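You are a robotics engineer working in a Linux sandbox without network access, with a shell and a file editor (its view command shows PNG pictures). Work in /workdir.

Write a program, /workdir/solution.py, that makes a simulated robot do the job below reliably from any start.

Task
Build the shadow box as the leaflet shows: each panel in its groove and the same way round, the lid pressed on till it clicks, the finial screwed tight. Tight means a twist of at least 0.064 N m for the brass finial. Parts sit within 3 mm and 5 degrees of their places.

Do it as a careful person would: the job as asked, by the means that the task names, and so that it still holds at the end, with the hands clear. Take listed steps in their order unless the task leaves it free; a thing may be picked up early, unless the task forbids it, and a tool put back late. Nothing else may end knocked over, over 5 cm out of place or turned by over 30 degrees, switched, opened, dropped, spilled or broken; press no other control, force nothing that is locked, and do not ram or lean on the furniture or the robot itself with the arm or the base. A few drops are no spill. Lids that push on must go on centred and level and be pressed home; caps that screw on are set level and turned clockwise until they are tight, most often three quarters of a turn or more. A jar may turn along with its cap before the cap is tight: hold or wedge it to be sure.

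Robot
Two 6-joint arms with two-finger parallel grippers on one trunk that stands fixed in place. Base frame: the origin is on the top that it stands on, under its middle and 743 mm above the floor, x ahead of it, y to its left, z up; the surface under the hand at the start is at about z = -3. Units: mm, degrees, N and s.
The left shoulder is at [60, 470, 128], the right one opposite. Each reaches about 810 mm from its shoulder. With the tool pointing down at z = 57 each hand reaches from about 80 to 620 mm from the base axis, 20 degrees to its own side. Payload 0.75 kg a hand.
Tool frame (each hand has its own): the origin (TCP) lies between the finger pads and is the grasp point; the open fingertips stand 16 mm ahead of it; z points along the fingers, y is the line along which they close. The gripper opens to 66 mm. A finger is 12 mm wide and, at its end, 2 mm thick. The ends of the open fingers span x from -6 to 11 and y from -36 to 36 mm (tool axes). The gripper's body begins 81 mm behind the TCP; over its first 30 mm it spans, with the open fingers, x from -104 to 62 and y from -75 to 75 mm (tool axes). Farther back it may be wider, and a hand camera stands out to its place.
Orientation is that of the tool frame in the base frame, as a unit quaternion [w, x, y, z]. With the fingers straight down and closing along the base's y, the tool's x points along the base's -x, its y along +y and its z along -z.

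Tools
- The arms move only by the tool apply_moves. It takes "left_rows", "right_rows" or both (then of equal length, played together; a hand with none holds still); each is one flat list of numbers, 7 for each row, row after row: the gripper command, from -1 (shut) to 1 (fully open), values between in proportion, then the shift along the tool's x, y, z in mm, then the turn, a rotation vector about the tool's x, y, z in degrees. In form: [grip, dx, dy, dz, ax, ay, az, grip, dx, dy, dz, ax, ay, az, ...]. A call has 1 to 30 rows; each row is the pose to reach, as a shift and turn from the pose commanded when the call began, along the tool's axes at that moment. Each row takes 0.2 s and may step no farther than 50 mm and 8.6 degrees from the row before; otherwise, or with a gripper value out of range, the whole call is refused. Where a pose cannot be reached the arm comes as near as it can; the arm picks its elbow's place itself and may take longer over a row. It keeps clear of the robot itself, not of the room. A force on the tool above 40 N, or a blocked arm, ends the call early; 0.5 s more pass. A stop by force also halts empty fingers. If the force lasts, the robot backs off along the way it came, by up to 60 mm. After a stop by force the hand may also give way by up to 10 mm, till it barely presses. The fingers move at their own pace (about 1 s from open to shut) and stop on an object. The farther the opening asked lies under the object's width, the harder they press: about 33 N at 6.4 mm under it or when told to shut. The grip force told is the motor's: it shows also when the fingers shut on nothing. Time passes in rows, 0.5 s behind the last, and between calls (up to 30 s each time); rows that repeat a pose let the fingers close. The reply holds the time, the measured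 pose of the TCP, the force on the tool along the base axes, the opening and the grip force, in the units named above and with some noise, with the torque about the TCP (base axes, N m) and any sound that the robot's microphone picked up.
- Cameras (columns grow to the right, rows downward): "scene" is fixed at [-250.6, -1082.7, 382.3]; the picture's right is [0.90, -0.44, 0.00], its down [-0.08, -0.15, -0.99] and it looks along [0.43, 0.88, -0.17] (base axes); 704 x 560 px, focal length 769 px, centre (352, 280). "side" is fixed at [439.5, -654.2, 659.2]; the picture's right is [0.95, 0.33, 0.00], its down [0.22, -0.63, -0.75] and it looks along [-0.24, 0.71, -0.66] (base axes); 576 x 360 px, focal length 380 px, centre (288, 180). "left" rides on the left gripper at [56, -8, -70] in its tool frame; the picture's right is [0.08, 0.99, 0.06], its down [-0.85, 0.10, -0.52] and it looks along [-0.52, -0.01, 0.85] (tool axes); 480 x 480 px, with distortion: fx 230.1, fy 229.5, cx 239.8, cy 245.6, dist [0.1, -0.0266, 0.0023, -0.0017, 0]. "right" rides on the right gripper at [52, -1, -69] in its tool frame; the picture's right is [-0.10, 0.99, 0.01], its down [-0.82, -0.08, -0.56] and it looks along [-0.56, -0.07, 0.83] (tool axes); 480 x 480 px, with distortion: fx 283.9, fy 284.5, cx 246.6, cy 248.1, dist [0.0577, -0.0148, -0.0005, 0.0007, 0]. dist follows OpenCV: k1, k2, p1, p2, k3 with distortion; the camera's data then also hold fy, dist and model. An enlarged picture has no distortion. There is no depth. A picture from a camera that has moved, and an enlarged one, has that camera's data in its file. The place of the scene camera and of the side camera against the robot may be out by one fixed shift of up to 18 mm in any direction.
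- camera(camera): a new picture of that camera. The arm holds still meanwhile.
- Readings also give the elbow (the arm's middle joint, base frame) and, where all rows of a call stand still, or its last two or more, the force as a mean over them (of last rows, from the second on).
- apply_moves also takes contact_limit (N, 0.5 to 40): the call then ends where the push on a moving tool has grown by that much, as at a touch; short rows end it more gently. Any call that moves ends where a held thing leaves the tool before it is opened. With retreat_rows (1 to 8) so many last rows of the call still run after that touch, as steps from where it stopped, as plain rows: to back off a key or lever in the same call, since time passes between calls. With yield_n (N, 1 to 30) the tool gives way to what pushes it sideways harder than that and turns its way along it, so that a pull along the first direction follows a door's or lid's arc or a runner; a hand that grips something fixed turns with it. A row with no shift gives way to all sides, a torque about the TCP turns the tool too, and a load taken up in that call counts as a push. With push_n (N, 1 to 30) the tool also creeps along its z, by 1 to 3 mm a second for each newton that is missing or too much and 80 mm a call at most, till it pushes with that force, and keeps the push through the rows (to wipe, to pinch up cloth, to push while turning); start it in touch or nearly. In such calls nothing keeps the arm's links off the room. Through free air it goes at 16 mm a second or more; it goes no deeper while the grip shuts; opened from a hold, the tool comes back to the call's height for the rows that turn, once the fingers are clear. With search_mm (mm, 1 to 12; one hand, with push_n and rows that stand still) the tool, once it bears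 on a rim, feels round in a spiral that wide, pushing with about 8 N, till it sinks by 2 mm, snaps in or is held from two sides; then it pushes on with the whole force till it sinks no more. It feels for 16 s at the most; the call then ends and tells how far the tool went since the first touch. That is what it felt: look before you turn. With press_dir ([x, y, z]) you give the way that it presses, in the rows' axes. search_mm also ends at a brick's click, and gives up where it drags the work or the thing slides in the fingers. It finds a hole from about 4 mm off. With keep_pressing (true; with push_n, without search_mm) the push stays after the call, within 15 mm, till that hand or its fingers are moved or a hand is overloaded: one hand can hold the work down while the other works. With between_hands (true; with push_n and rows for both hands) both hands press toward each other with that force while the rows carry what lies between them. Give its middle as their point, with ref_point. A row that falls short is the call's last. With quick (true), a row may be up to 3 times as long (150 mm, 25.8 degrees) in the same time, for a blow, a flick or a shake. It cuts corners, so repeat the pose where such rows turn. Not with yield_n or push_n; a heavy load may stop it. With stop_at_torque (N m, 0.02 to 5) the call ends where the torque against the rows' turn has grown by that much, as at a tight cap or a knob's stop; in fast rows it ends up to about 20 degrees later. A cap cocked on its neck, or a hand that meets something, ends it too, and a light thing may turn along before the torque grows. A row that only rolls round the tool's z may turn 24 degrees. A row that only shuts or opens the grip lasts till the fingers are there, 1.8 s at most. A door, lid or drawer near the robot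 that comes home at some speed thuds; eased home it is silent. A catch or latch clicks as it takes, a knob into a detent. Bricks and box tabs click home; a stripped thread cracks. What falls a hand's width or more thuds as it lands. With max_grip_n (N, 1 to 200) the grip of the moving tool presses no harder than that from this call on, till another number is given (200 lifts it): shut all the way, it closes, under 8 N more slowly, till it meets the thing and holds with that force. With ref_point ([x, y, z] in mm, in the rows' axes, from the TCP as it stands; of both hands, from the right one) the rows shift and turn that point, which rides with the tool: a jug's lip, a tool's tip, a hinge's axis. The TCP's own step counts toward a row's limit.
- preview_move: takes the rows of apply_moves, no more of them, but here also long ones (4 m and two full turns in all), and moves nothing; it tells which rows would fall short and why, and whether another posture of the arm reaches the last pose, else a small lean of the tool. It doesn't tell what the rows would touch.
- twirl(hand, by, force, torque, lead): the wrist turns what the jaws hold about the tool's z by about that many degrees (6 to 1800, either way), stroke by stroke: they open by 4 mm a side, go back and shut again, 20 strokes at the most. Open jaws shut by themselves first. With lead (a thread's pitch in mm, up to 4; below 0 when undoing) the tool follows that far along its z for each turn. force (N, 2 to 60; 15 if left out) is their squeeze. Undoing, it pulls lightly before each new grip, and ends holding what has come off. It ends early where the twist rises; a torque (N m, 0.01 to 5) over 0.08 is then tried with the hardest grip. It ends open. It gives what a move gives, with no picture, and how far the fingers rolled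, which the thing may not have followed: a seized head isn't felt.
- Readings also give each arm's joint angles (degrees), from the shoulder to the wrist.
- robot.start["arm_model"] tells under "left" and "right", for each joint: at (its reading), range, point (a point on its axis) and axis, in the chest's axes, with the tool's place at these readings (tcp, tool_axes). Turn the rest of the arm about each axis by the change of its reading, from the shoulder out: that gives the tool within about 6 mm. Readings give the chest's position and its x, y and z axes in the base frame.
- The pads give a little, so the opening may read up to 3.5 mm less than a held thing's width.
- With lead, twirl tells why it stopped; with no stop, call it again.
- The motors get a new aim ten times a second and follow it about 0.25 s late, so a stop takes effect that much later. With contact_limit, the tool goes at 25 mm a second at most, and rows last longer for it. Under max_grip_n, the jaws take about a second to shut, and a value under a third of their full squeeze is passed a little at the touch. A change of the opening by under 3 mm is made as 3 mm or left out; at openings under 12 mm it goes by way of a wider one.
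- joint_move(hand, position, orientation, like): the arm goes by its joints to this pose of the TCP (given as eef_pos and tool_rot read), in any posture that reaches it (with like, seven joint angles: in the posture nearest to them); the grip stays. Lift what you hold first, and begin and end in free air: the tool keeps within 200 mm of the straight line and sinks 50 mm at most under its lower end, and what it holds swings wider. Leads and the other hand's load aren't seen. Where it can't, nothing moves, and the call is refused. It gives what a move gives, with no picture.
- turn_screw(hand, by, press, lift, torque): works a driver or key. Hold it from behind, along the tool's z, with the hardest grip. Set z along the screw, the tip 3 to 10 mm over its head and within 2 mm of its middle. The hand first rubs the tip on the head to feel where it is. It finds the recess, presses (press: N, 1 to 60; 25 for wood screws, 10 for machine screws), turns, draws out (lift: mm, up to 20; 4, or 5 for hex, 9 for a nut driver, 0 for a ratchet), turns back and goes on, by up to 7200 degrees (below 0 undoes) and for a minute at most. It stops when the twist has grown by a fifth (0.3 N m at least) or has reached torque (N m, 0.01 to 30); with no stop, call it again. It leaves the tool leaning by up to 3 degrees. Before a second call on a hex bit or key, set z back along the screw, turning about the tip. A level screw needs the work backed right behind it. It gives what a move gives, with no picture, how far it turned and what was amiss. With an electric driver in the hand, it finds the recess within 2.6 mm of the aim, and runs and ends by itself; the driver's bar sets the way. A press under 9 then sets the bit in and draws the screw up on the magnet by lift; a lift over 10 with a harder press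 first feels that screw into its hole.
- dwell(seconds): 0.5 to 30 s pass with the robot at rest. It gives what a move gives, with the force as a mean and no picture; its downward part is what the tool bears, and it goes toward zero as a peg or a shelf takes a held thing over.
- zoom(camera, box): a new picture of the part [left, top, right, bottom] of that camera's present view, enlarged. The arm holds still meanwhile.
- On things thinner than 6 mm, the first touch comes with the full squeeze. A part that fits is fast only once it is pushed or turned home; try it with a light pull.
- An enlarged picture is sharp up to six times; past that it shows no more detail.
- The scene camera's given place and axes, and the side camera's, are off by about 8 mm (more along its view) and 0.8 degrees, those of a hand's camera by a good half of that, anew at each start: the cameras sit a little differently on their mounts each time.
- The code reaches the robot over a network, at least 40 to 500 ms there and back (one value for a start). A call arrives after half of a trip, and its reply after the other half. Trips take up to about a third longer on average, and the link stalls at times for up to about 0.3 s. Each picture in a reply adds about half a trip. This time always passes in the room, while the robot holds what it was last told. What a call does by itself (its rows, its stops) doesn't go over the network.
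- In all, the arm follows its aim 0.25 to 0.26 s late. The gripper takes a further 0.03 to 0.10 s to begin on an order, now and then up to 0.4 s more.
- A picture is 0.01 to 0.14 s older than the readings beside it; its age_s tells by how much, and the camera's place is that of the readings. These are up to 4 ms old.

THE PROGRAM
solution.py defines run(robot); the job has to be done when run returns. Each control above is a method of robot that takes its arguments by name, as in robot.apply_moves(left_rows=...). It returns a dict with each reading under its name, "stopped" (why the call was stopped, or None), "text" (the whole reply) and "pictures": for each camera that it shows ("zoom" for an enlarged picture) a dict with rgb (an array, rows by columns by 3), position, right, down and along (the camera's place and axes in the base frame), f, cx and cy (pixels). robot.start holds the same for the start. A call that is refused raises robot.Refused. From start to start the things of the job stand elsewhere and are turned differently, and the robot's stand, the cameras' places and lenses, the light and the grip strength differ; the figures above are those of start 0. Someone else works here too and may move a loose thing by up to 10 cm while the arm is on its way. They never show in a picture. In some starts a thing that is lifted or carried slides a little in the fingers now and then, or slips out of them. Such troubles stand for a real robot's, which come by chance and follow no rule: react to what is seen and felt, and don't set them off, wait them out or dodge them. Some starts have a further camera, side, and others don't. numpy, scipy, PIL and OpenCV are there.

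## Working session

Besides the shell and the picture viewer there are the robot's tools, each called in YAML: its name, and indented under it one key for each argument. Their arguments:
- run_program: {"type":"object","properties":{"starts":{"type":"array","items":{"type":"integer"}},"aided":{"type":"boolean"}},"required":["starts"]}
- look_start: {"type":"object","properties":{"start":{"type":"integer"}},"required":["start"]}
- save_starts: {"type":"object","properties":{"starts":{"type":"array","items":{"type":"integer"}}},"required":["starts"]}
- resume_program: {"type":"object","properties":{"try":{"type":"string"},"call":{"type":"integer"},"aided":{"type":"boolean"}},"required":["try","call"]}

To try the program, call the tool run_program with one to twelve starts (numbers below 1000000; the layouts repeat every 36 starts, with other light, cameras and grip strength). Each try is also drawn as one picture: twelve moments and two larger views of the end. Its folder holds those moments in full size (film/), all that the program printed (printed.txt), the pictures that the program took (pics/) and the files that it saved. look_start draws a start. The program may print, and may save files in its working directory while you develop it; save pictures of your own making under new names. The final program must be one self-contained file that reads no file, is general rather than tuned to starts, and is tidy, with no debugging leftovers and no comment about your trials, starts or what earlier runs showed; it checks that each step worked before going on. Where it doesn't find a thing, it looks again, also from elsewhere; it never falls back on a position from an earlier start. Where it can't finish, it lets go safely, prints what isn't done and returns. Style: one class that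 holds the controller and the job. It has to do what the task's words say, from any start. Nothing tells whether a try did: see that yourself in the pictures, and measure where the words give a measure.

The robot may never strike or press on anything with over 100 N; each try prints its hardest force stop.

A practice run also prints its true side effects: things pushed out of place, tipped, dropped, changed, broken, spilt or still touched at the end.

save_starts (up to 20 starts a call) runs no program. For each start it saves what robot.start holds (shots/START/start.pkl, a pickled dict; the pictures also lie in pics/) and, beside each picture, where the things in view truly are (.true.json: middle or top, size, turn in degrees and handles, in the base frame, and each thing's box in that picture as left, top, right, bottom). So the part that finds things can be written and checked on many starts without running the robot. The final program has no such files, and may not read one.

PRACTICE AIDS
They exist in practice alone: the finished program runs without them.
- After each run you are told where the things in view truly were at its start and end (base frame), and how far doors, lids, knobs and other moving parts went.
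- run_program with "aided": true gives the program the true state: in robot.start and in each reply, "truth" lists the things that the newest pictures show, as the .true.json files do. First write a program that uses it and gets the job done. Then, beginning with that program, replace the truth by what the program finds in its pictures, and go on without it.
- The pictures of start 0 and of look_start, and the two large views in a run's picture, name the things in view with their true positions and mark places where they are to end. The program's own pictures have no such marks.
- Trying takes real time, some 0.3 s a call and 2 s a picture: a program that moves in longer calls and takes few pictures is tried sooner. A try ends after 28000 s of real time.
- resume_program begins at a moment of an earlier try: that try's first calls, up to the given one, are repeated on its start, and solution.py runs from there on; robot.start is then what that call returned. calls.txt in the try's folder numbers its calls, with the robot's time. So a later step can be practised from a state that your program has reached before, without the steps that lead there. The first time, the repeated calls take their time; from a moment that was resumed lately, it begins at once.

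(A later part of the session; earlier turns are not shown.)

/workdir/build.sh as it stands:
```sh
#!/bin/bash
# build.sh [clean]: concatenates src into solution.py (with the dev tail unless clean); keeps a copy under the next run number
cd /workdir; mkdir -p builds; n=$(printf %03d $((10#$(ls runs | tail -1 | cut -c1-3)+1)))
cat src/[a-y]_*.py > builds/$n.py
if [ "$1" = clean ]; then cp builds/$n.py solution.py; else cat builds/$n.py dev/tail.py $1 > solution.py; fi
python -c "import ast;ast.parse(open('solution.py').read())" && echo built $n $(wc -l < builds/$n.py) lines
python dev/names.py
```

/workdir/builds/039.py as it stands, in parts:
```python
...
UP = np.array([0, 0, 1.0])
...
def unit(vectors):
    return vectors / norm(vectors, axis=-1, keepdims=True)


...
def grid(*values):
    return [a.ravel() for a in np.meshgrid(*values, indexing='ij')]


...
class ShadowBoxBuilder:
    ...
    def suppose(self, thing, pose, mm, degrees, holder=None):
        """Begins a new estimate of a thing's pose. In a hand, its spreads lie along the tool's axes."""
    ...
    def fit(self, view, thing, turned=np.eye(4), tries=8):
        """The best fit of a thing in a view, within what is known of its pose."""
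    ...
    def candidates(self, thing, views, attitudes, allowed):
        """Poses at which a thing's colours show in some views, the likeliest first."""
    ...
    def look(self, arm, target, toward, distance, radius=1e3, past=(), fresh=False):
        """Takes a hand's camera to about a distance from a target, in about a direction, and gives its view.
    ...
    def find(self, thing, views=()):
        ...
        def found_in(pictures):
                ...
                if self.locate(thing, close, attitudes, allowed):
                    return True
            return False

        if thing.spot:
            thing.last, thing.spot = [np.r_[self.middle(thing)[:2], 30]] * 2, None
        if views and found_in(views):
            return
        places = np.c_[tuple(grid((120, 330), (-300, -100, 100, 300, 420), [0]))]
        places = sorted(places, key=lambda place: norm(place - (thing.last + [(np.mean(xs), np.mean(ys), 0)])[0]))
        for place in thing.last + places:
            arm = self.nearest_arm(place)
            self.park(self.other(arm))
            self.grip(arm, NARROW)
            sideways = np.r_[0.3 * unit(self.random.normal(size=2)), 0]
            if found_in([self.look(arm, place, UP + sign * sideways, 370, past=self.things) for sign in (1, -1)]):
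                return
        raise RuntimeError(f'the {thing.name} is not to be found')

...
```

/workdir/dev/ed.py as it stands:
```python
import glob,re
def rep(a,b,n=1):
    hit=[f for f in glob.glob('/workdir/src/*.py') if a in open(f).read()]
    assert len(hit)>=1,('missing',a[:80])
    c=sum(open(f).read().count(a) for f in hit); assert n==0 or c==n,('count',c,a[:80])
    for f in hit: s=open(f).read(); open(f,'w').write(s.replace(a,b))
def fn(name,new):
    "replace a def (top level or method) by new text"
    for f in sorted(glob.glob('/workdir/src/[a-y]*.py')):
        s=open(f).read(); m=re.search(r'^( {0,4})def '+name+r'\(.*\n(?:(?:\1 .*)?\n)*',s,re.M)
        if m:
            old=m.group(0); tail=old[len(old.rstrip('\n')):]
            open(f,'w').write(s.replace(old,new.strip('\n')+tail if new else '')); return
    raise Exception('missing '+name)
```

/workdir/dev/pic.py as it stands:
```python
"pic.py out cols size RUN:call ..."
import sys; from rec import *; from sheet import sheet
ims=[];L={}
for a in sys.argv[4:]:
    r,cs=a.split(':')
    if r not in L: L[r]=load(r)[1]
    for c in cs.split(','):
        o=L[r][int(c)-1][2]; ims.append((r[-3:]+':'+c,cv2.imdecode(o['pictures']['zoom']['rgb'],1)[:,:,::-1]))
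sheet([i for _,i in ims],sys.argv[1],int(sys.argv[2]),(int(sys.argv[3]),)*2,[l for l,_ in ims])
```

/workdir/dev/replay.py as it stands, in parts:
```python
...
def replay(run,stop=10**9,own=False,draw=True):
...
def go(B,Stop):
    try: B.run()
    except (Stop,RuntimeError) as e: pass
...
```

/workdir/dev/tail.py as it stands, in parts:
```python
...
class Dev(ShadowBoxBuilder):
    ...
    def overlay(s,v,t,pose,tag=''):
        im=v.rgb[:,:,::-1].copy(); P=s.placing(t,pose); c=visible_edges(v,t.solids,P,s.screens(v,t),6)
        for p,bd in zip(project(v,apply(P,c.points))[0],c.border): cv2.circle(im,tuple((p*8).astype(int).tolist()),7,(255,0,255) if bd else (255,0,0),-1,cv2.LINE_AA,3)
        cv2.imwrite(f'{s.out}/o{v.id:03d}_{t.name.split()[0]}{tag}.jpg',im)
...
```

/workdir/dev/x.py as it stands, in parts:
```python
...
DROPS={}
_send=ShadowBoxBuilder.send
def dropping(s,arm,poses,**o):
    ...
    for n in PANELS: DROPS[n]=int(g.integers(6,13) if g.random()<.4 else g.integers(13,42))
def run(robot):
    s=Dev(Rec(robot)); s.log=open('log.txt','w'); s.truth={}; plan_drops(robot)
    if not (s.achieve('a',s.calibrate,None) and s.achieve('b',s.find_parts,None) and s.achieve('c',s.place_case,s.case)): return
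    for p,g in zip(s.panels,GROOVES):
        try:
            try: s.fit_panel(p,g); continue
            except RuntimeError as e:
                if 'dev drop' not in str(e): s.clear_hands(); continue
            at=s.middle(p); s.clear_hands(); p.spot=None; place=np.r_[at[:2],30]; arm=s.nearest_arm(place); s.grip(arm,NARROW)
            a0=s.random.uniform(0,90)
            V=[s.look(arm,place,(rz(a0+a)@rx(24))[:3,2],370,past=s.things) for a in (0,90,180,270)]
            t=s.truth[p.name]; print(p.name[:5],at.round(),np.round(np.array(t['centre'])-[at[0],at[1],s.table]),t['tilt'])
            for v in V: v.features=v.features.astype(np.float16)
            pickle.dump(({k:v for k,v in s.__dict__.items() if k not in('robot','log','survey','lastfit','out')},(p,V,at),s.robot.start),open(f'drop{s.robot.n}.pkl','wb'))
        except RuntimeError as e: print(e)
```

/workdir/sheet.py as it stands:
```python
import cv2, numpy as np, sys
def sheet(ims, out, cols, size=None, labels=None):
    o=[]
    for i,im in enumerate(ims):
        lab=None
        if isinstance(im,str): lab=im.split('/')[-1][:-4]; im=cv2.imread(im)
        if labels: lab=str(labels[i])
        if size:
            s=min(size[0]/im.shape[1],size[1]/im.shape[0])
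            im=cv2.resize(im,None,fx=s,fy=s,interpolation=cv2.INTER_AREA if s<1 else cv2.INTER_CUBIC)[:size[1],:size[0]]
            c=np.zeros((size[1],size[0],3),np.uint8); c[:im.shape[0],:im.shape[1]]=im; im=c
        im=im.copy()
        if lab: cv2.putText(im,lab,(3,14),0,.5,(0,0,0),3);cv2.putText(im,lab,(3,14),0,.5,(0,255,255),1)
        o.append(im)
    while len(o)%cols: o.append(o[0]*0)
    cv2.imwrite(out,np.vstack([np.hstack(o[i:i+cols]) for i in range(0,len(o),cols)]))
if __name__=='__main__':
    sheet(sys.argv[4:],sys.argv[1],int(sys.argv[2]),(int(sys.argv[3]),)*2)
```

run_program:
  starts: [132,133,134,135,136,137,138,139,140,141]
  aided: true

```text
start 132: the program ran to its end; ended at 807 s after 348 calls; force stops 0; side effects: none; picture: runs/039_start132/film.png
truly, at the start (base frame, mm): grooved case middle [276.0, -17.0, 52.0], turned -87.0 degrees; sky panel middle [326.0, -300.0, 49.0], turned 80.0 degrees; hills panel middle [399.0, 212.0, 49.0], turned -102.0 degrees; village panel middle [289.0, -294.0, 49.0], turned 81.0 degrees; forest panel middle [445.0, 203.0, 49.0], turned 78.0 degrees; stag panel middle [352.0, 222.0, 49.0], turned -102.0 degrees; clear pane middle [251.0, -287.0, 49.0], turned -100.0 degrees; gabled lid middle [152.0, -272.0, 38.0], turned -131.0 degrees; brass finial middle [242.0, 340.0, 7.0], turned -10.0 degrees; slotted board middle [375.0, 217.0, 5.0], turned -102.0 degrees; shadow box leaflet middle [525.0, -96.0, 130.0], turned -104.0 degrees; panel board middle [246.0, -287.0, 5.0], turned -100.0 degrees
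truly, at the end (base frame, mm): grooved case middle [181.0, -7.0, 52.0], turned 1.0 degrees; sky panel middle [326.0, -303.0, 49.0], turned 80.0 degrees; hills panel middle [181.0, 8.0, 58.0], turned 1.0 degrees; village panel middle [181.0, -2.0, 58.0], turned 1.0 degrees; forest panel middle [181.0, -13.0, 58.0], turned 1.0 degrees; stag panel middle [181.0, -23.0, 58.0], turned 1.0 degrees; clear pane middle [181.0, -33.0, 58.0], turned -179.0 degrees; gabled lid middle [149.0, -273.0, 38.0], turned -132.0 degrees; brass finial middle [242.0, 340.0, 7.0], turned -10.0 degrees; slotted board middle [371.0, 218.0, 5.0], turned -102.0 degrees; panel board middle [243.0, -288.0, 5.0], turned -100.0 degrees; shadow box leaflet middle [525.0, -96.0, 130.0], turned -104.0 degrees

start 133: the program ran to its end; ended at 834 s after 345 calls; force stops 0; side effects: none; picture: runs/039_start133/film.png
truly, at the start (base frame, mm): grooved case middle [278.0, 66.0, 56.0], turned 37.0 degrees; sky panel middle [383.0, -227.0, 53.0], turned 67.0 degrees; hills panel middle [307.0, -194.0, 53.0], turned 67.0 degrees; village panel middle [421.0, 304.0, 53.0], turned 90.0 degrees; forest panel middle [345.0, -211.0, 53.0], turned 67.0 degrees; stag panel middle [317.0, 303.0, 53.0], turned 91.0 degrees; clear pane middle [369.0, 304.0, 53.0], turned 91.0 degrees; gabled lid middle [175.0, -235.0, 37.0], turned 43.0 degrees; brass finial middle [171.0, 351.0, 7.0], turned 60.0 degrees; slotted board middle [343.0, 303.0, 5.0], turned -90.0 degrees; panel board middle [302.0, -192.0, 5.0], turned -113.0 degrees; shadow box leaflet middle [558.0, 15.0, 129.0], turned -92.0 degrees
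truly, at the end (base frame, mm): grooved case middle [179.0, 1.0, 56.0], turned -180.0 degrees; sky panel middle [360.0, -218.0, 58.0], turned 67.0 degrees; hills panel middle [179.0, -16.0, 63.0], turned -180.0 degrees; village panel middle [179.0, -4.0, 63.0], turned -180.0 degrees; forest panel middle [339.0, -210.0, 53.0], turned 67.0 degrees; stag panel middle [178.0, 18.0, 63.0], turned -180.0 degrees; clear pane middle [178.0, 29.0, 63.0], turned 0.0 degrees; gabled lid middle [172.0, -235.0, 37.0], turned 43.0 degrees; brass finial middle [171.0, 351.0, 7.0], turned 60.0 degrees; panel board middle [299.0, -192.0, 5.0], turned -113.0 degrees; slotted board middle [341.0, 304.0, 5.0], turned -89.0 degrees; shadow box leaflet middle [558.0, 15.0, 129.0], turned -92.0 degrees

start 134: the program ran to its end; ended at 830 s after 372 calls; force stops 0; side effects: none; picture: runs/039_start134/film.png
truly, at the start (base frame, mm): grooved case middle [198.0, -26.0, 51.0], turned 165.0 degrees; sky panel middle [130.0, 216.0, 48.0], turned -77.0 degrees; hills panel middle [203.0, 233.0, 48.0], turned -77.0 degrees; village panel middle [151.0, -219.0, 48.0], turned -106.0 degrees; forest panel middle [240.0, -245.0, 48.0], turned -106.0 degrees; stag panel middle [166.0, 224.0, 48.0], turned -77.0 degrees; clear pane middle [196.0, -232.0, 48.0], turned -106.0 degrees; gabled lid middle [263.0, 240.0, 38.0], turned -82.0 degrees; brass finial middle [61.0, 272.0, 8.0], turned 41.0 degrees; shadow box leaflet middle [459.0, 62.0, 131.0], turned -78.0 degrees; panel board middle [207.0, 234.0, 6.0], turned 103.0 degrees; slotted board middle [218.0, -239.0, 6.0], turned 74.0 degrees
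truly, at the end (base frame, mm): grooved case middle [199.0, 0.0, 51.0], turned 0.0 degrees; sky panel middle [199.0, 26.0, 57.0], turned 0.0 degrees; hills panel middle [198.0, 16.0, 57.0], turned 0.0 degrees; village panel middle [199.0, 6.0, 57.0], turned 0.0 degrees; forest panel middle [199.0, -5.0, 57.0], turned 0.0 degrees; stag panel middle [199.0, -15.0, 57.0], turned 0.0 degrees; clear pane middle [199.0, -25.0, 57.0], turned 0.0 degrees; gabled lid middle [262.0, 243.0, 38.0], turned -82.0 degrees; brass finial middle [61.0, 272.0, 8.0], turned 41.0 degrees; panel board middle [207.0, 237.0, 6.0], turned 103.0 degrees; slotted board middle [215.0, -244.0, 6.0], turned 75.0 degrees; shadow box leaflet middle [459.0, 62.0, 131.0], turned -78.0 degrees

start 135: the program ran to its end; ended at 787 s after 394 calls; force stops 0; side effects: none; picture: runs/039_start135/film.png
truly, at the start (base frame, mm): grooved case middle [242.0, 0.0, 49.0], turned -90.0 degrees; sky panel middle [292.0, 249.0, 46.0], turned 101.0 degrees; hills panel middle [213.0, 233.0, 46.0], turned 101.0 degrees; village panel middle [311.0, -249.0, 46.0], turned 85.0 degrees; forest panel middle [252.0, 241.0, 46.0], turned 101.0 degrees; stag panel middle [211.0, -241.0, 46.0], turned 85.0 degrees; clear pane middle [261.0, -245.0, 46.0], turned 85.0 degrees; gabled lid middle [119.0, -216.0, 32.0], turned -58.0 degrees; brass finial middle [167.0, 348.0, 2.0], turned 45.0 degrees; shadow box leaflet middle [480.0, -84.0, 124.0], turned -92.0 degrees; slotted board middle [236.0, -243.0, 0.0], turned -95.0 degrees; panel board middle [208.0, 232.0, 0.0], turned -79.0 degrees
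truly, at the end (base frame, mm): grooved case middle [200.0, 7.0, 49.0], turned 1.0 degrees; sky panel middle [200.0, 34.0, 55.0], turned 1.0 degrees; hills panel middle [200.0, 23.0, 55.0], turned 1.0 degrees; village panel middle [200.0, 12.0, 55.0], turned 1.0 degrees; forest panel middle [201.0, 1.0, 55.0], turned 1.0 degrees; stag panel middle [201.0, -10.0, 55.0], turned 1.0 degrees; clear pane middle [201.0, -21.0, 55.0], turned -179.0 degrees; gabled lid middle [118.0, -216.0, 32.0], turned -58.0 degrees; brass finial middle [167.0, 348.0, 2.0], turned 45.0 degrees; panel board middle [206.0, 234.0, 0.0], turned -79.0 degrees; slotted board middle [236.0, -244.0, 0.0], turned -95.0 degrees; shadow box leaflet middle [480.0, -84.0, 124.0], turned -92.0 degrees
c: the case is not between the fingers

start 136: the program ran to its end; ended at 776 s after 367 calls; force stops 0; side effects: none; picture: runs/039_start136/film.png
truly, at the start (base frame, mm): grooved case middle [210.0, 29.0, 49.0], turned 179.0 degrees; sky panel middle [335.0, 319.0, 46.0], turned 97.0 degrees; hills panel middle [255.0, 309.0, 46.0], turned 97.0 degrees; village panel middle [244.0, -241.0, 46.0], turned 88.0 degrees; forest panel middle [295.0, 314.0, 46.0], turned 97.0 degrees; stag panel middle [143.0, -237.0, 46.0], turned 88.0 degrees; clear pane middle [193.0, -239.0, 46.0], turned 88.0 degrees; gabled lid middle [175.0, 296.0, 35.0], turned -81.0 degrees; brass finial middle [90.0, 316.0, 2.0], turned 30.0 degrees; four-hook tree half middle [298.0, -769.0, 90.0], turned -92.0 degrees; two-hook tree half middle [220.0, -746.0, 96.0], turned -92.0 degrees; panel board middle [250.0, 308.0, 0.0], turned -83.0 degrees; tree board middle [260.0, -753.0, -1.0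], turned -92.0 degrees; slotted board middle [168.0, -238.0, 0.0], turned -92.0 degrees; shadow box leaflet middle [446.0, -101.0, 124.0], turned -99.0 degrees
truly, at the end (base frame, mm): grooved case middle [196.0, 4.0, 49.0], turned 1.0 degrees; sky panel middle [196.0, 32.0, 56.0], turned 1.0 degrees; hills panel middle [196.0, 21.0, 56.0], turned 1.0 degrees; village panel middle [196.0, 10.0, 56.0], turned 1.0 degrees; forest panel middle [196.0, -1.0, 56.0], turned 1.0 degrees; stag panel middle [196.0, -12.0, 56.0], turned 1.0 degrees; clear pane middle [196.0, -24.0, 56.0], turned -179.0 degrees; gabled lid middle [174.0, 296.0, 35.0], turned -81.0 degrees; brass finial middle [90.0, 316.0, 2.0], turned 30.0 degrees; panel board middle [249.0, 309.0, 0.0], turned -82.0 degrees; shadow box leaflet middle [446.0, -101.0, 124.0], turned -99.0 degrees; slotted board middle [165.0, -239.0, 0.0], turned -92.0 degrees

start 137: the program ran to its end; ended at 809 s after 366 calls; force stops 0; side effects: none; picture: runs/039_start137/film.png
truly, at the start (base frame, mm): grooved case middle [295.0, 73.0, 55.0], turned 159.0 degrees; sky panel middle [231.0, -285.0, 52.0], turned 57.0 degrees; hills panel middle [344.0, 252.0, 52.0], turned -105.0 degrees; village panel middle [264.0, 274.0, 52.0], turned 75.0 degrees; forest panel middle [188.0, -257.0, 52.0], turned -123.0 degrees; stag panel middle [304.0, 263.0, 52.0], turned -106.0 degrees; clear pane middle [145.0, -229.0, 52.0], turned -123.0 degrees; gabled lid middle [406.0, 234.0, 40.0], turned -105.0 degrees; brass finial middle [202.0, 299.0, 6.0], turned -162.0 degrees; panel board middle [349.0, 250.0, 5.0], turned 75.0 degrees; shadow box leaflet middle [543.0, -92.0, 129.0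], turned -106.0 degrees; slotted board middle [210.0, -271.0, 5.0], turned 57.0 degrees
truly, at the end (base frame, mm): grooved case middle [164.0, -13.0, 55.0], turned -179.0 degrees; sky panel middle [165.0, -41.0, 62.0], turned -179.0 degrees; hills panel middle [164.0, -30.0, 62.0], turned -179.0 degrees; village panel middle [164.0, -18.0, 62.0], turned -179.0 degrees; forest panel middle [164.0, -7.0, 62.0], turned -179.0 degrees; stag panel middle [164.0, 4.0, 62.0], turned -179.0 degrees; clear pane middle [164.0, 15.0, 62.0], turned 1.0 degrees; gabled lid middle [406.0, 235.0, 40.0], turned -105.0 degrees; brass finial middle [202.0, 299.0, 6.0], turned -162.0 degrees; panel board middle [348.0, 250.0, 5.0], turned 75.0 degrees; slotted board middle [209.0, -272.0, 5.0], turned 57.0 degrees; shadow box leaflet middle [543.0, -92.0, 129.0], turned -106.0 degrees

start 138: the program ran to its end; ended at 763 s after 369 calls; force stops 0; side effects: none; picture: runs/039_start138/film.png
truly, at the start (base frame, mm): grooved case middle [269.0, 58.0, 52.0], turned 158.0 degrees; sky panel middle [289.0, -293.0, 49.0], turned 80.0 degrees; hills panel middle [215.0, -280.0, 49.0], turned 80.0 degrees; village panel middle [382.0, 231.0, 49.0], turned 81.0 degrees; forest panel middle [252.0, -286.0, 49.0], turned 80.0 degrees; stag panel middle [290.0, 245.0, 49.0], turned 81.0 degrees; clear pane middle [336.0, 238.0, 49.0], turned 81.0 degrees; gabled lid middle [158.0, -269.0, 38.0], turned 80.0 degrees; brass finial middle [169.0, 327.0, 8.0], turned 137.0 degrees; shadow box leaflet middle [499.0, -75.0, 131.0], turned -102.0 degrees; slotted board middle [313.0, 242.0, 6.0], turned -99.0 degrees; panel board middle [211.0, -279.0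, 6.0], turned -100.0 degrees
truly, at the end (base frame, mm): grooved case middle [197.0, -1.0, 52.0], turned -180.0 degrees; sky panel middle [197.0, -27.0, 58.0], turned -180.0 degrees; hills panel middle [197.0, -16.0, 58.0], turned -180.0 degrees; village panel middle [197.0, -6.0, 58.0], turned -180.0 degrees; forest panel middle [196.0, 4.0, 58.0], turned -180.0 degrees; stag panel middle [197.0, 14.0, 58.0], turned -180.0 degrees; clear pane middle [197.0, 24.0, 58.0], turned -179.0 degrees; gabled lid middle [156.0, -271.0, 38.0], turned 79.0 degrees; brass finial middle [169.0, 327.0, 8.0], turned 137.0 degrees; panel board middle [209.0, -281.0, 6.0], turned -101.0 degrees; slotted board middle [308.0, 244.0, 6.0], turned -98.0 degrees; shadow box leaflet middle [499.0, -75.0, 131.0], turned -102.0 degrees

start 139: the program ran to its end; ended at 900 s after 417 calls; force stops 0; side effects: none; picture: runs/039_start139/film.png
truly, at the start (base frame, mm): grooved case middle [289.0, 42.0, 53.0], turned -89.0 degrees; sky panel middle [396.0, -225.0, 50.0], turned 97.0 degrees; hills panel middle [316.0, -235.0, 50.0], turned 97.0 degrees; village panel middle [252.0, 256.0, 50.0], turned 106.0 degrees; forest panel middle [356.0, -230.0, 50.0], turned 97.0 degrees; stag panel middle [350.0, 285.0, 50.0], turned 106.0 degrees; clear pane middle [301.0, 270.0, 50.0], turned 106.0 degrees; gabled lid middle [205.0, -291.0, 35.0], turned -100.0 degrees; brass finial middle [90.0, 249.0, 4.0], turned 128.0 degrees; slotted board middle [277.0, 263.0, 3.0], turned -74.0 degrees; panel board middle [311.0, -236.0, 3.0], turned -83.0 degrees; shadow box leaflet middle [547.0, -2.0, 127.0], turned -82.0 degrees
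truly, at the end (base frame, mm): grooved case middle [200.0, 1.0, 53.0], turned 180.0 degrees; sky panel middle [199.0, -28.0, 59.0], turned 180.0 degrees; hills panel middle [200.0, -16.0, 59.0], turned 180.0 degrees; village panel middle [200.0, -5.0, 59.0], turned 180.0 degrees; forest panel middle [200.0, 7.0, 59.0], turned 180.0 degrees; stag panel middle [200.0, 17.0, 59.0], turned 180.0 degrees; clear pane middle [200.0, 28.0, 59.0], turned 0.0 degrees; gabled lid middle [204.0, -292.0, 35.0], turned -100.0 degrees; brass finial middle [90.0, 249.0, 4.0], turned 128.0 degrees; panel board middle [310.0, -237.0, 3.0], turned -83.0 degrees; slotted board middle [274.0, 264.0, 3.0], turned -73.0 degrees; shadow box leaflet middle [547.0, -2.0, 127.0], turned -82.0 degrees
a: the case was not seen well enough

start 140: the program ran to its end; ended at 1136 s after 614 calls; force stops 0; side effects: none; picture: runs/039_start140/film.png
truly, at the start (base frame, mm): grooved case middle [347.0, 71.0, 50.0], turned 35.0 degrees; sky panel middle [352.0, 345.0, 46.0], turned -79.0 degrees; hills panel middle [303.0, 336.0, 47.0], turned 100.0 degrees; village panel middle [438.0, -180.0, 46.0], turned 93.0 degrees; forest panel middle [398.0, -182.0, 46.0], turned 93.0 degrees; stag panel middle [401.0, 354.0, 47.0], turned 100.0 degrees; clear pane middle [478.0, -178.0, 46.0], turned -87.0 degrees; gabled lid middle [272.0, -240.0, 27.0], turned -71.0 degrees; brass finial middle [170.0, 324.0, 3.0], turned -159.0 degrees; slotted board middle [327.0, 340.0, 1.0], turned -80.0 degrees; panel board middle [393.0, -182.0, 1.0], turned -87.0 degrees; shadow box leaflet middle [610.0, -3.0, 125.0], turned -87.0 degrees
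truly, at the end (base frame, mm): grooved case middle [347.0, 71.0, 50.0], turned 35.0 degrees; sky panel middle [352.0, 345.0, 46.0], turned -79.0 degrees; hills panel middle [303.0, 336.0, 47.0], turned 100.0 degrees; village panel middle [438.0, -180.0, 46.0], turned 93.0 degrees; forest panel middle [398.0, -182.0, 46.0], turned 93.0 degrees; stag panel middle [401.0, 354.0, 47.0], turned 100.0 degrees; clear pane middle [478.0, -178.0, 46.0], turned -87.0 degrees; gabled lid middle [272.0, -240.0, 27.0], turned -71.0 degrees; brass finial middle [170.0, 324.0, 3.0], turned -159.0 degrees; slotted board middle [327.0, 340.0, 1.0], turned -80.0 degrees; panel board middle [393.0, -182.0, 1.0], turned -87.0 degrees
a: the leaflet is not to be found
a: the leaflet is not to be found
a: the leaflet is not to be found
a: the leaflet is not to be found
a: the leaflet is not to be found
a: the leaflet is not to be found

start 141: the program ran to its end; ended at 753 s after 361 calls; force stops 0; side effects: none; picture: runs/039_start141/film.png
truly, at the start (base frame, mm): grooved case middle [257.0, 3.0, 47.0], turned -82.0 degrees; sky panel middle [359.0, 247.0, 44.0], turned -102.0 degrees; hills panel middle [173.0, -233.0, 44.0], turned 68.0 degrees; village panel middle [405.0, 236.0, 44.0], turned 78.0 degrees; forest panel middle [313.0, 257.0, 44.0], turned -102.0 degrees; stag panel middle [208.0, -246.0, 44.0], turned -111.0 degrees; clear pane middle [243.0, -260.0, 44.0], turned -111.0 degrees; gabled lid middle [41.0, -275.0, 28.0], turned -107.0 degrees; brass finial middle [175.0, 332.0, 3.0], turned -35.0 degrees; shadow box leaflet middle [489.0, -27.0, 126.0], turned -103.0 degrees; slotted board middle [336.0, 252.0, 1.0], turned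 -102.0 degrees; panel board middle [169.0, -231.0, 1.0], turned -112.0 degrees
truly, at the end (base frame, mm): grooved case middle [203.0, -4.0, 47.0], turned -1.0 degrees; sky panel middle [204.0, 22.0, 53.0], turned -1.0 degrees; hills panel middle [203.0, 11.0, 53.0], turned -1.0 degrees; village panel middle [203.0, 1.0, 53.0], turned -1.0 degrees; forest panel middle [203.0, -9.0, 53.0], turned -1.0 degrees; stag panel middle [203.0, -20.0, 53.0], turned -1.0 degrees; clear pane middle [202.0, -30.0, 53.0], turned 179.0 degrees; gabled lid middle [41.0, -276.0, 28.0], turned -107.0 degrees; brass finial middle [175.0, 332.0, 3.0], turned -35.0 degrees; slotted board middle [334.0, 253.0, 1.0], turned -102.0 degrees; panel board middle [168.0, -232.0, 1.0], turned -112.0 degrees; shadow box leaflet middle [489.0, -27.0, 126.0], turned -103.0 degrees
```

```bash
cd /workdir; for s in 132 133 135 139; do echo == $s; grep -B4 FAIL runs/039_start$s/log.txt | tr -s ' ' | cut -c1-200 | head -24; done; head -30 runs/039_start140/log.txt | cut -c1-120
```

```text
== 132
[132 t331] see 132 r sky panel 0.99 172 [-0. -0.1 0.1 -0.1 -0.2 -0. ] misfit 1.01
[137 t341] approach [-0.1 -1. -0.2 0.1] [-0.5 0.6 1.6 -0.2] [-0.1 1.2 0.4 -0.1] [ 1.1 0.5 0.6 -0.2]
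[138 t343] grip 1.70
[139 t346] TEXT ['stopped in row 12 (right hand): the held thing left the tool; the commanded pose is now the measured one']
[139 t346] FAIL pick stopped in row 12 (right hand): the held thing left the tool; the commanded pose is now the measured one
[139 t346] FAIL fit_panel stopped in row 12 (right hand): the held thing left the tool; the commanded pose is now the measured one
== 133
[149 t386] down [-71.9 -0.4 -1. 73.2 -1.8 -13.4]
[151 t387] see 151 l sky panel 0.90 241 [ 0.2 -0.1 0.5 -0.2 -0.9 -0.1] misfit 2.33
[151 t387] see 151 l case 0.94 177 [-0. 0.2 -0. -0. -0. -0.1] misfit 1.57
[151 t387] seen [-73.7 0.4 0.7 71.2 -1. -14.1]
[151 t387] FAIL fit_panel the sky panel did not enter its groove
--
[244 t606] > pick right forest panel cpu 59 scale 1.0401
[250 t619] see 250 r forest panel 0.79 193 [-6.9 1.9 0. 0. 0.1 -0.1] misfit 0.42
[255 t631] approach [-0.9 -0.4 2.8 0. ] [ 0.7 0.3 -0.6 -0.1] [ 0.7 -0.1 0.1 0. ] [-0.1 -0.4 0.6 -0. ]
[256 t637] grip 9.30
[256 t637] FAIL pick the forest panel is not between the fingers
[256 t637] FAIL fit_panel the forest panel is not between the fingers
== 135
[108 t246] > pick right case cpu 50 scale 0.9982
[112 t252] see 112 r case 0.87 559 [ 0.2 -0.7 -0. 0. 0. 0.2] misfit 0.42
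[117 t261] approach [ 0.6 -0.2 -0.2 0.2] [-0.6 -0.1 2.6 0.1] [-0.5 -0.3 1.6 0.1] [-0.3 -0.5 1.3 0.2]
[118 t263] grip 0.00
[118 t263] FAIL pick the case is not between the fingers
[118 t263] FAIL place_case the case is not between the fingers
== 139
[47 t96] MISS 47 l case 0.07 656 [0. 0. 0. 0. 0. 0.]
[51 t107] MISS 51 l case 0.08 628 [0. 0. 0. 0. 0. 0.]
[54 t112] MISS 54 l case 0.08 682 [0. 0. 0. 0. 0. 0.]
[57 t118] MISS 57 l case 0.11 636 [0. 0. 0. 0. 0. 0.]
[58 t122] FAIL calibrate the case was not seen well enough
[0 t0] > calibrate cpu 0 scale 1.0000
[33 t53] > find case cpu 0 scale 1.0000
[33 t53]   see 18 l case 0.98 339 [ 1.8 -1.3  4.2  0.   0.  -3.8] misfit 66.68
[33 t53]   see 15 l case 0.99 292 [-3.  -6.2 -0.6 -0.  -0.  -0.1] misfit 0.71
[33 t53]   see 32 r case 0.87 307 [ 3.9 -0.8 -1.8 -0.   0.   0.4] misfit 5.70
[33 t53]   see 12 l case 0.85 211 [ 3.8  0.6 -5.5 -0.  -0.  -0. ] misfit 1.08
[33 t53]   see 29 r case 0.87 139 [-2.5 -2.   0.1 -0.   0.  -0.4] misfit 0.43
[33 t53]   see 23 r case 0.89 132 [-0.3  0.4  0.7  0.   0.   0. ] misfit 0.14
[33 t53]   see 9 l case 0.99 68 [-0.1  0.4 -0.2  0.   0.   0. ] misfit 0.17
[33 t53]   see 26 r case 0.80 68 [-0.  -0.5 -0.2 -0.   0.  -0. ] misfit 0.50
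[33 t53] > find leaflet cpu 8 scale 0.9944
[105 t197] FAIL find the leaflet is not to be found
[105 t197] FAIL calibrate the leaflet is not to be found
[105 t197] > recover cpu 14 scale 0.9944
[105 t197] > clear_hands cpu 14 scale 0.9944
[106 t200] > calibrate cpu 14 scale 0.9944
[134 t241] > find case cpu 14 scale 1.0000
[134 t241]   see 120 l case 0.98 338 [ 1.8 -1.3  4.2  0.   0.  -3.7] misfit 63.73
[134 t241]   see 117 l case 0.98 284 [-2.5 -6.5 -0.6 -0.  -0.  -0.1] misfit 0.56
[134 t241]   see 133 r case 0.88 303 [ 3.7 -0.6 -1.6 -0.   0.   0.4] misfit 4.35
[134 t241]   see 114 l case 0.85 209 [ 3.4  0.6 -5.4 -0.  -0.   0. ] misfit 0.89
[134 t241]   see 130 r case 0.93 139 [-2.7 -2.1  0.2 -0.   0.  -0.4] misfit 0.50
[134 t241]   see 124 r case 0.89 133 [-0.7  0.3  0.9  0.   0.  -0. ] misfit 0.18
[134 t241]   see 111 l case 1.00 66 [ 0.  -0.4 -0.1 -0.   0.  -0. ] misfit 0.11
[134 t241]   see 127 r case 0.83 64 [-0.1  0.1 -0.3  0.   0.  -0. ] misfit 0.75
[134 t241] > find leaflet cpu 22 scale 0.9945
[205 t384] FAIL find the leaflet is not to be found
[205 t384] FAIL calibrate the leaflet is not to be found
[205 t384] > recover cpu 28 scale 0.9945
[205 t384] > clear_hands cpu 28 scale 0.9945
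```

```bash
cd /workdir && ./lg 039_start133 'fit_panel sky' 24 | cut -c1-200; ./lg 039_start135 'place_case' 24 'approach'| cut -c1-120;  ./lg 039_start139 'calibrate' 32 | cut -c1-100; grep -E 'zoom' runs/039_start140/calls.txt | head -12 | tr '\n' ' '; ./py dev/pic.py v/a.png 4 360 039_start140:9,12,15,18,23,26,29,32
```

```text
== 039_start133
[123] > fit_panel sky panel
[123] > pick right sky panel
[128] see 128 r sky panel 0.69 194 [-0.5 -0.1 0.2 0.1 0 -0.] m 0.14
[133] approach [-2.6 2.3 1.4 0.1] [-0.2 0 -0.3 -0.2] [1.5 1 1.8 -0.3] [0.3 0 1.1 -0.3]
[134] grip 1.90
[141] facing 129.95 161.63
[141] see 141 l sky panel 0.98 240 [-1.4 -0.1 -1.4 0 -0.3 0.3] m 0.99
[141] see 141 l case 0.96 251 [0 0.3 0.1 0 0 0.] m 0.19
[145] see 145 l sky panel 0.98 246 [-0.2 -0.1 -0.1 0 -0.2 -0.] m 0.89
[145] see 145 l case 0.85 231 [0 0.2 0 0 0 -0.] m 1.37
[147] hover [0.4 -0.1 0.5 0.3] [0 0.1 0.5 0.1]
[148] in [-73.3 1.2 6.7 71.8 0.9 -6.]
[149] down [-71.9 -0.4 -1 73.2 -1.8 -13.4]
[151] see 151 l sky panel 0.90 241 [0.2 -0.1 0.5 -0.2 -0.9 -0.1] m 2.33
[151] see 151 l case 0.94 177 [0 0.2 0 0 0 -0.1] m 1.57
[151] seen [-73.7 0.4 0.7 71.2 -1 -14.1]
[151] FAIL fit_panel the sky panel did not enter its groove
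[151] > clear_hands
[160] approach [-0.3 1.1 2 -0.3] [0.5 0.7 1 0.1]
[164] > fit_panel hills panel
[164] > pick right hills panel
[168] see 168 r hills panel 1.00 209 [-0.5 0.1 0.3 0 0 0.] m 3.17
[173] approach [1.1 -0.6 2.1 0.6] [-0.2 -0.2 -0.8 -0.3] [0.1 0 -0.4 -0.4] [0.6 -0.1 0.2 -0.1]
[174] grip 1.90
== 039_start135
[106] > place_case
[108] > pick right case
[112] see 112 r case 0.87 559 [0.2 -0.7 0 0 0 0.2] m 0.42
[118] grip 0.00
[118] FAIL pick the case is not between the fingers
[118] FAIL place_case the case is not between the fingers
[118] > recover case
[118] > clear_hands
[127] MISS 127 l case 0.13 584 [0 0 0 0 0 0.]
[127] > find case
[134] see 131 r case 0.97 310 [0 0 0 0 0 0.] m 0.93
[134] see 134 r case 0.87 261 [0.9 0.4 0.1 0 0 0.1] m 3.59
[135] > place_case
[135] > pick right case
[139] see 139 r case 0.85 566 [0.4 -0.8 0 0 0 -0.] m 0.85
[145] grip 3.60
[155] see 155 r case 0.97 627 [-0.7 0.9 0 0 0 0.2] m 0.84
[155] > fit_panel sky panel
[155] > pick left sky panel
[161] see 161 l sky panel 1.00 199 [0.3 0.7 0.2 0.1 0 -0.] m 2.04
[167] grip 2.00
[175] facing 126.46 157.17
[175] see 175 r sky panel 0.99 231 [-1.7 0.4 1.8 0 0.3 0.1] m 1.04
[175] see 175 r case 0.97 371 [-0.8 1.8 0 0 0 0.] m 5.66
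== 039_start139
[0] > calibrate
[33] > find case
[33] see 18 l case 0.92 381 [-0.3 -0.3 0.9 0 0 1.1] m 0.41
[33] see 32 r case 0.90 370 [7.2 -2 -1.9 0 0 1.] m 0.05
[33] see 15 l case 0.93 289 [0.2 -0.2 -0.5 0 0 0.1] m 0.12
[33] see 29 r case 0.94 184 [-0.9 0.8 0 0 0 -0.1] m 0.39
[33] see 12 l case 0.84 113 [-1.6 0.3 2.9 0 0 0.] m 0.42
[33] see 9 l case 0.85 112 [0.4 -1.9 -0.4 0 0 -0.1] m 0.90
[33] see 23 r case 0.87 134 [-0.2 -0.3 0.6 0 0 -0.] m 0.50
[33] see 26 r case 0.81 98 [-0.3 0.1 -0.2 0 0 -0.] m 0.58
[33] > find leaflet
[33] see 32 r leaflet 0.78 207 [0.4 0.1 0.1 0 0 0.1] m 0.33
[33] see 18 l leaflet 0.79 201 [-0.4 -0.7 0 0 0 -0.2] m 0.21
[33] see 29 r leaflet 1.00 122 [0 0 -0.5 0 0 0.] m 0.20
[33] see 15 l leaflet 0.87 120 [0 0.1 0 0 0 0.] m 0.52
[33] see 26 r leaflet 0.83 119 [-0.1 0.4 0.3 0 0 0.] m 0.73
[33] see 12 l leaflet 0.97 97 [0 0.4 -0.3 0 0 0.] m 1.26
[33] see 9 l leaflet 0.95 84 [0.1 0.4 -0.5 0 0 -0.] m 2.40
[33] see 23 r leaflet 0.79 69 [-0.2 -0.5 -0.2 0 0 -0.] m 0.27
[37] see 37 l case 0.93 429 [0.8 -0.2 -0.1 0 0 -0.1] m 0.22
[42] see 42 l case 0.87 641 [-1.9 3.7 0.2 0 0 0.2] m 1.40
[47] MISS 47 l case 0.07 656 [0 0 0 0 0 0.]
[51] MISS 51 l case 0.08 628 [0 0 0 0 0 0.]
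[54] MISS 54 l case 0.08 682 [0 0 0 0 0 0.]
[57] MISS 57 l case 0.11 636 [0 0 0 0 0 0.]
[58] FAIL calibrate the case was not seen well enough
[58] > recover
[58] > clear_hands
[58] > calibrate
[86] > find case
[86] see 85 r case 0.93 374 [-0.1 -0.9 -1.3 0 0 1.7] m 1.07
[86] see 72 l case 0.91 366 [-1.3 4.8 -1.5 0 0 0.3] m 0.27
9 21.2 s zoom 12 24.3 s zoom 15 27.5 s zoom 18 31.9 s zoom 23 39.8 s zoom 26 42.9 s zoom 29 46.2 s zoom 32 50.6 s zoom 36 65.2 s zoom 39 69.0 s zoom 43 77.0 s zoom 46 80.4 s zoom 
```

View /workdir/v/a.png

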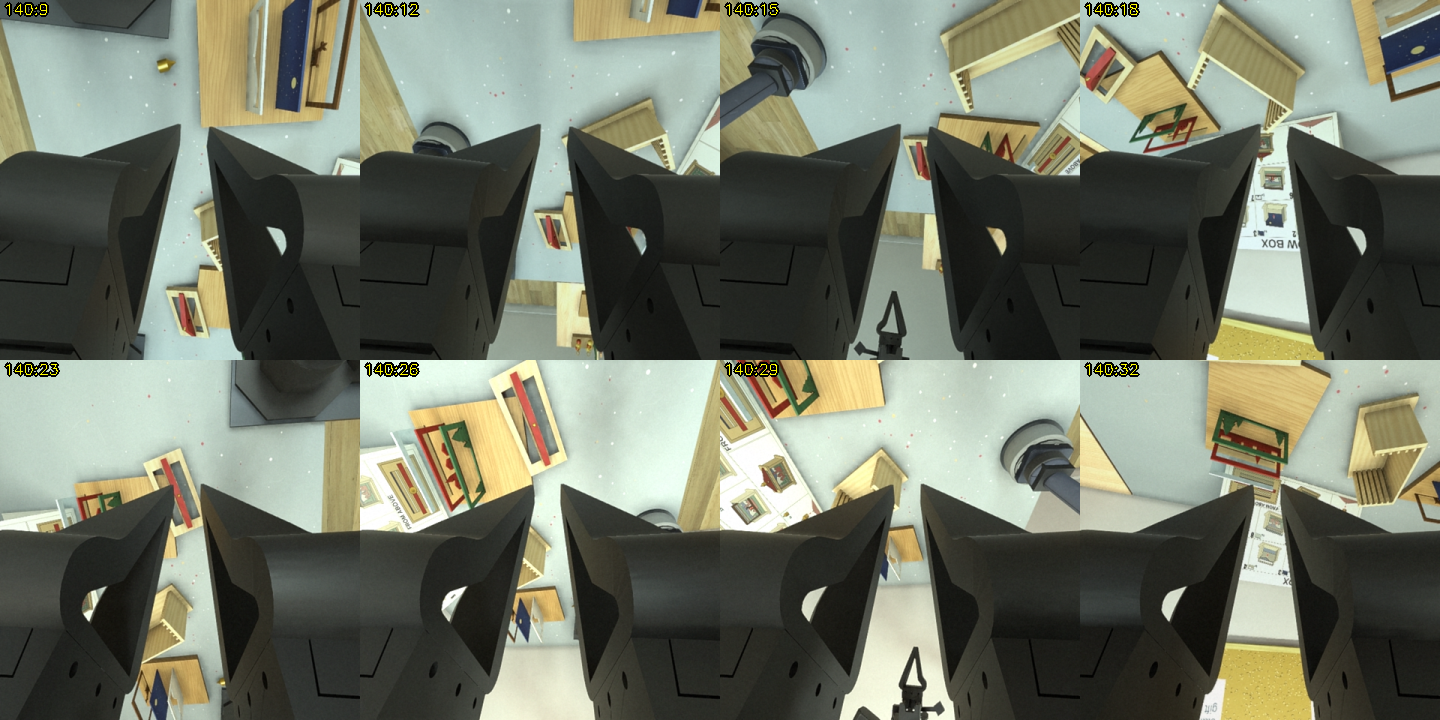

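```bash
cd /workdir && cat > v/t.py <<'E'
from replay import *
import numpy as np, cv2
from sheet import sheet
B,G,Stop=replay('039_start140',54,draw=False)
C=G['ShadowBoxBuilder']; old=C.locate; ims=[]
def locate(s,t,V,att,al):
    r=old(s,t,V,att,al)
    if t.name=='leaflet' and len(V)==2:
        P=G['shift'](610,-3,s.table)@G['rz'](-87)@G['shift'](y=-96.5)
        print([ (p[:2,3].round(),G['heading'](p).round()) for p,_ in s.candidates(t,V,att,al)[:5]],P[:2,3])
        s.suppose(t,P,5,2)
        for v in V:
            f=s.fit(v,t); print(v.id,f.share,f.count,f.support); s.overlay(v,t,f.pose); ims.append(f'v/r/o{v.id:03d}_leaflet.jpg')
        t.spot=None
    return r
C.locate=locate
go(B,Stop); sheet(ims,'v/a.png',3,(440,440))
E
./py v/t.py
```

```text
[(array([358., -22.]), np.float64(-90.0)), (array([380., -14.]), np.float64(-98.0)), (array([352., -28.]), np.float64(-82.0)), (array([369., -83.]), np.float64(-90.0)), (array([377., -78.]), np.float64(-98.0))] [513.6  -8.1]
36 0.840706123464476 70 35.723295478538965
39 0.8712819007437189 108 59.62364907240395
[(array([489., -55.]), np.float64(-106.0)), (array([497., -23.]), np.float64(-98.0)), (array([468., -43.]), np.float64(-114.0)), (array([508., -15.]), np.float64(-90.0)), (array([483.,  -6.]), np.float64(-106.0))] [513.6  -8.1]
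43 0.9345440243923818 77 46.03152226236916
46 0.7339600911298515 109 45.502279472802705
[(array([ 453., -101.]), np.float64(-90.0)), (array([ 478., -102.]), np.float64(-106.0)), (array([ 455., -101.]), np.float64(-98.0)), (array([ 493., -108.]), np.float64(-114.0)), (array([ 428., -176.]), np.float64(-82.0))] [513.6  -8.1]
50 0.9564625354754173 203 127.32375665325783
54 0.545643655274229 161 38.46062333570565
```

View /workdir/v/a.png

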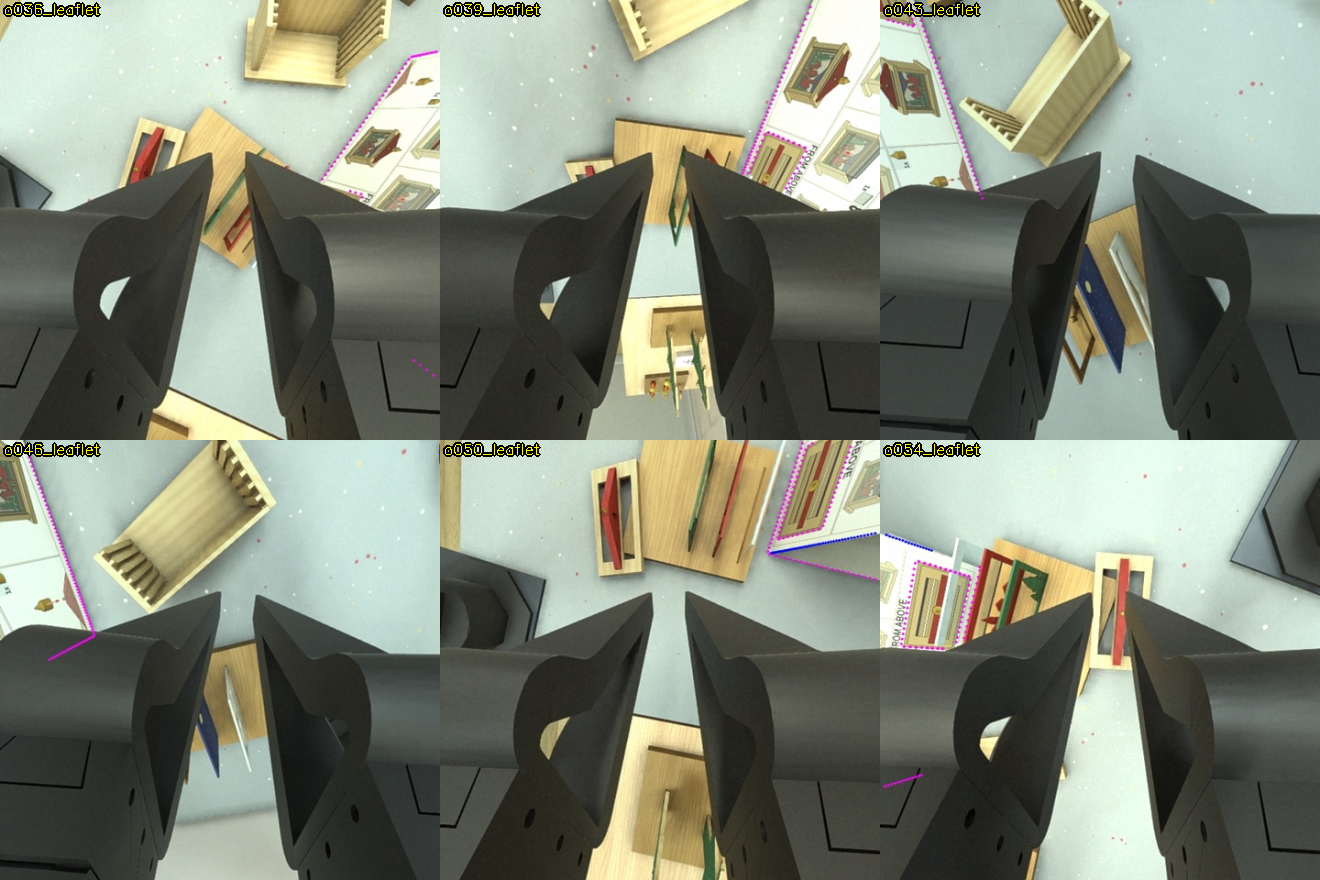

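```bash
cd /workdir && cat > v/e.py <<'E'
from ed import *
rep("""        places = np.c_[tuple(grid((120, 330), (-300, -100, 100, 300, 420), [0]))]
""","""        places = np.c_[tuple(grid(*[np.linspace(a + 110, b - 110, 2 + (b - a) // 400) for a, b in (xs, ys)], [0]))]
""")
rep("""            sideways = np.r_[0.3 * unit(self.random.normal(size=2)), 0]
            if found_in([self.look(arm, place, UP + sign * sideways, 370, past=self.things) for sign in (1, -1)]):
""","""            above, sideways = np.r_[min(1 - place[0] / 300, 0), 0, 1], np.r_[0.3 * unit(self.random.normal(size=2)), 0]
            if found_in([self.look(arm, place, above + sign * sideways, 370, past=self.things) for sign in (1, -1)]):
""")
E
./py v/e.py; echo "Dev.send=dropping" >> dev/drop.py; sed -i 's/^def run(robot):/Dev.send=dropping\ndef run(robot):/' dev/x.py; ./build.sh dev/x.py
```

```text
built 040 1646 lines
```

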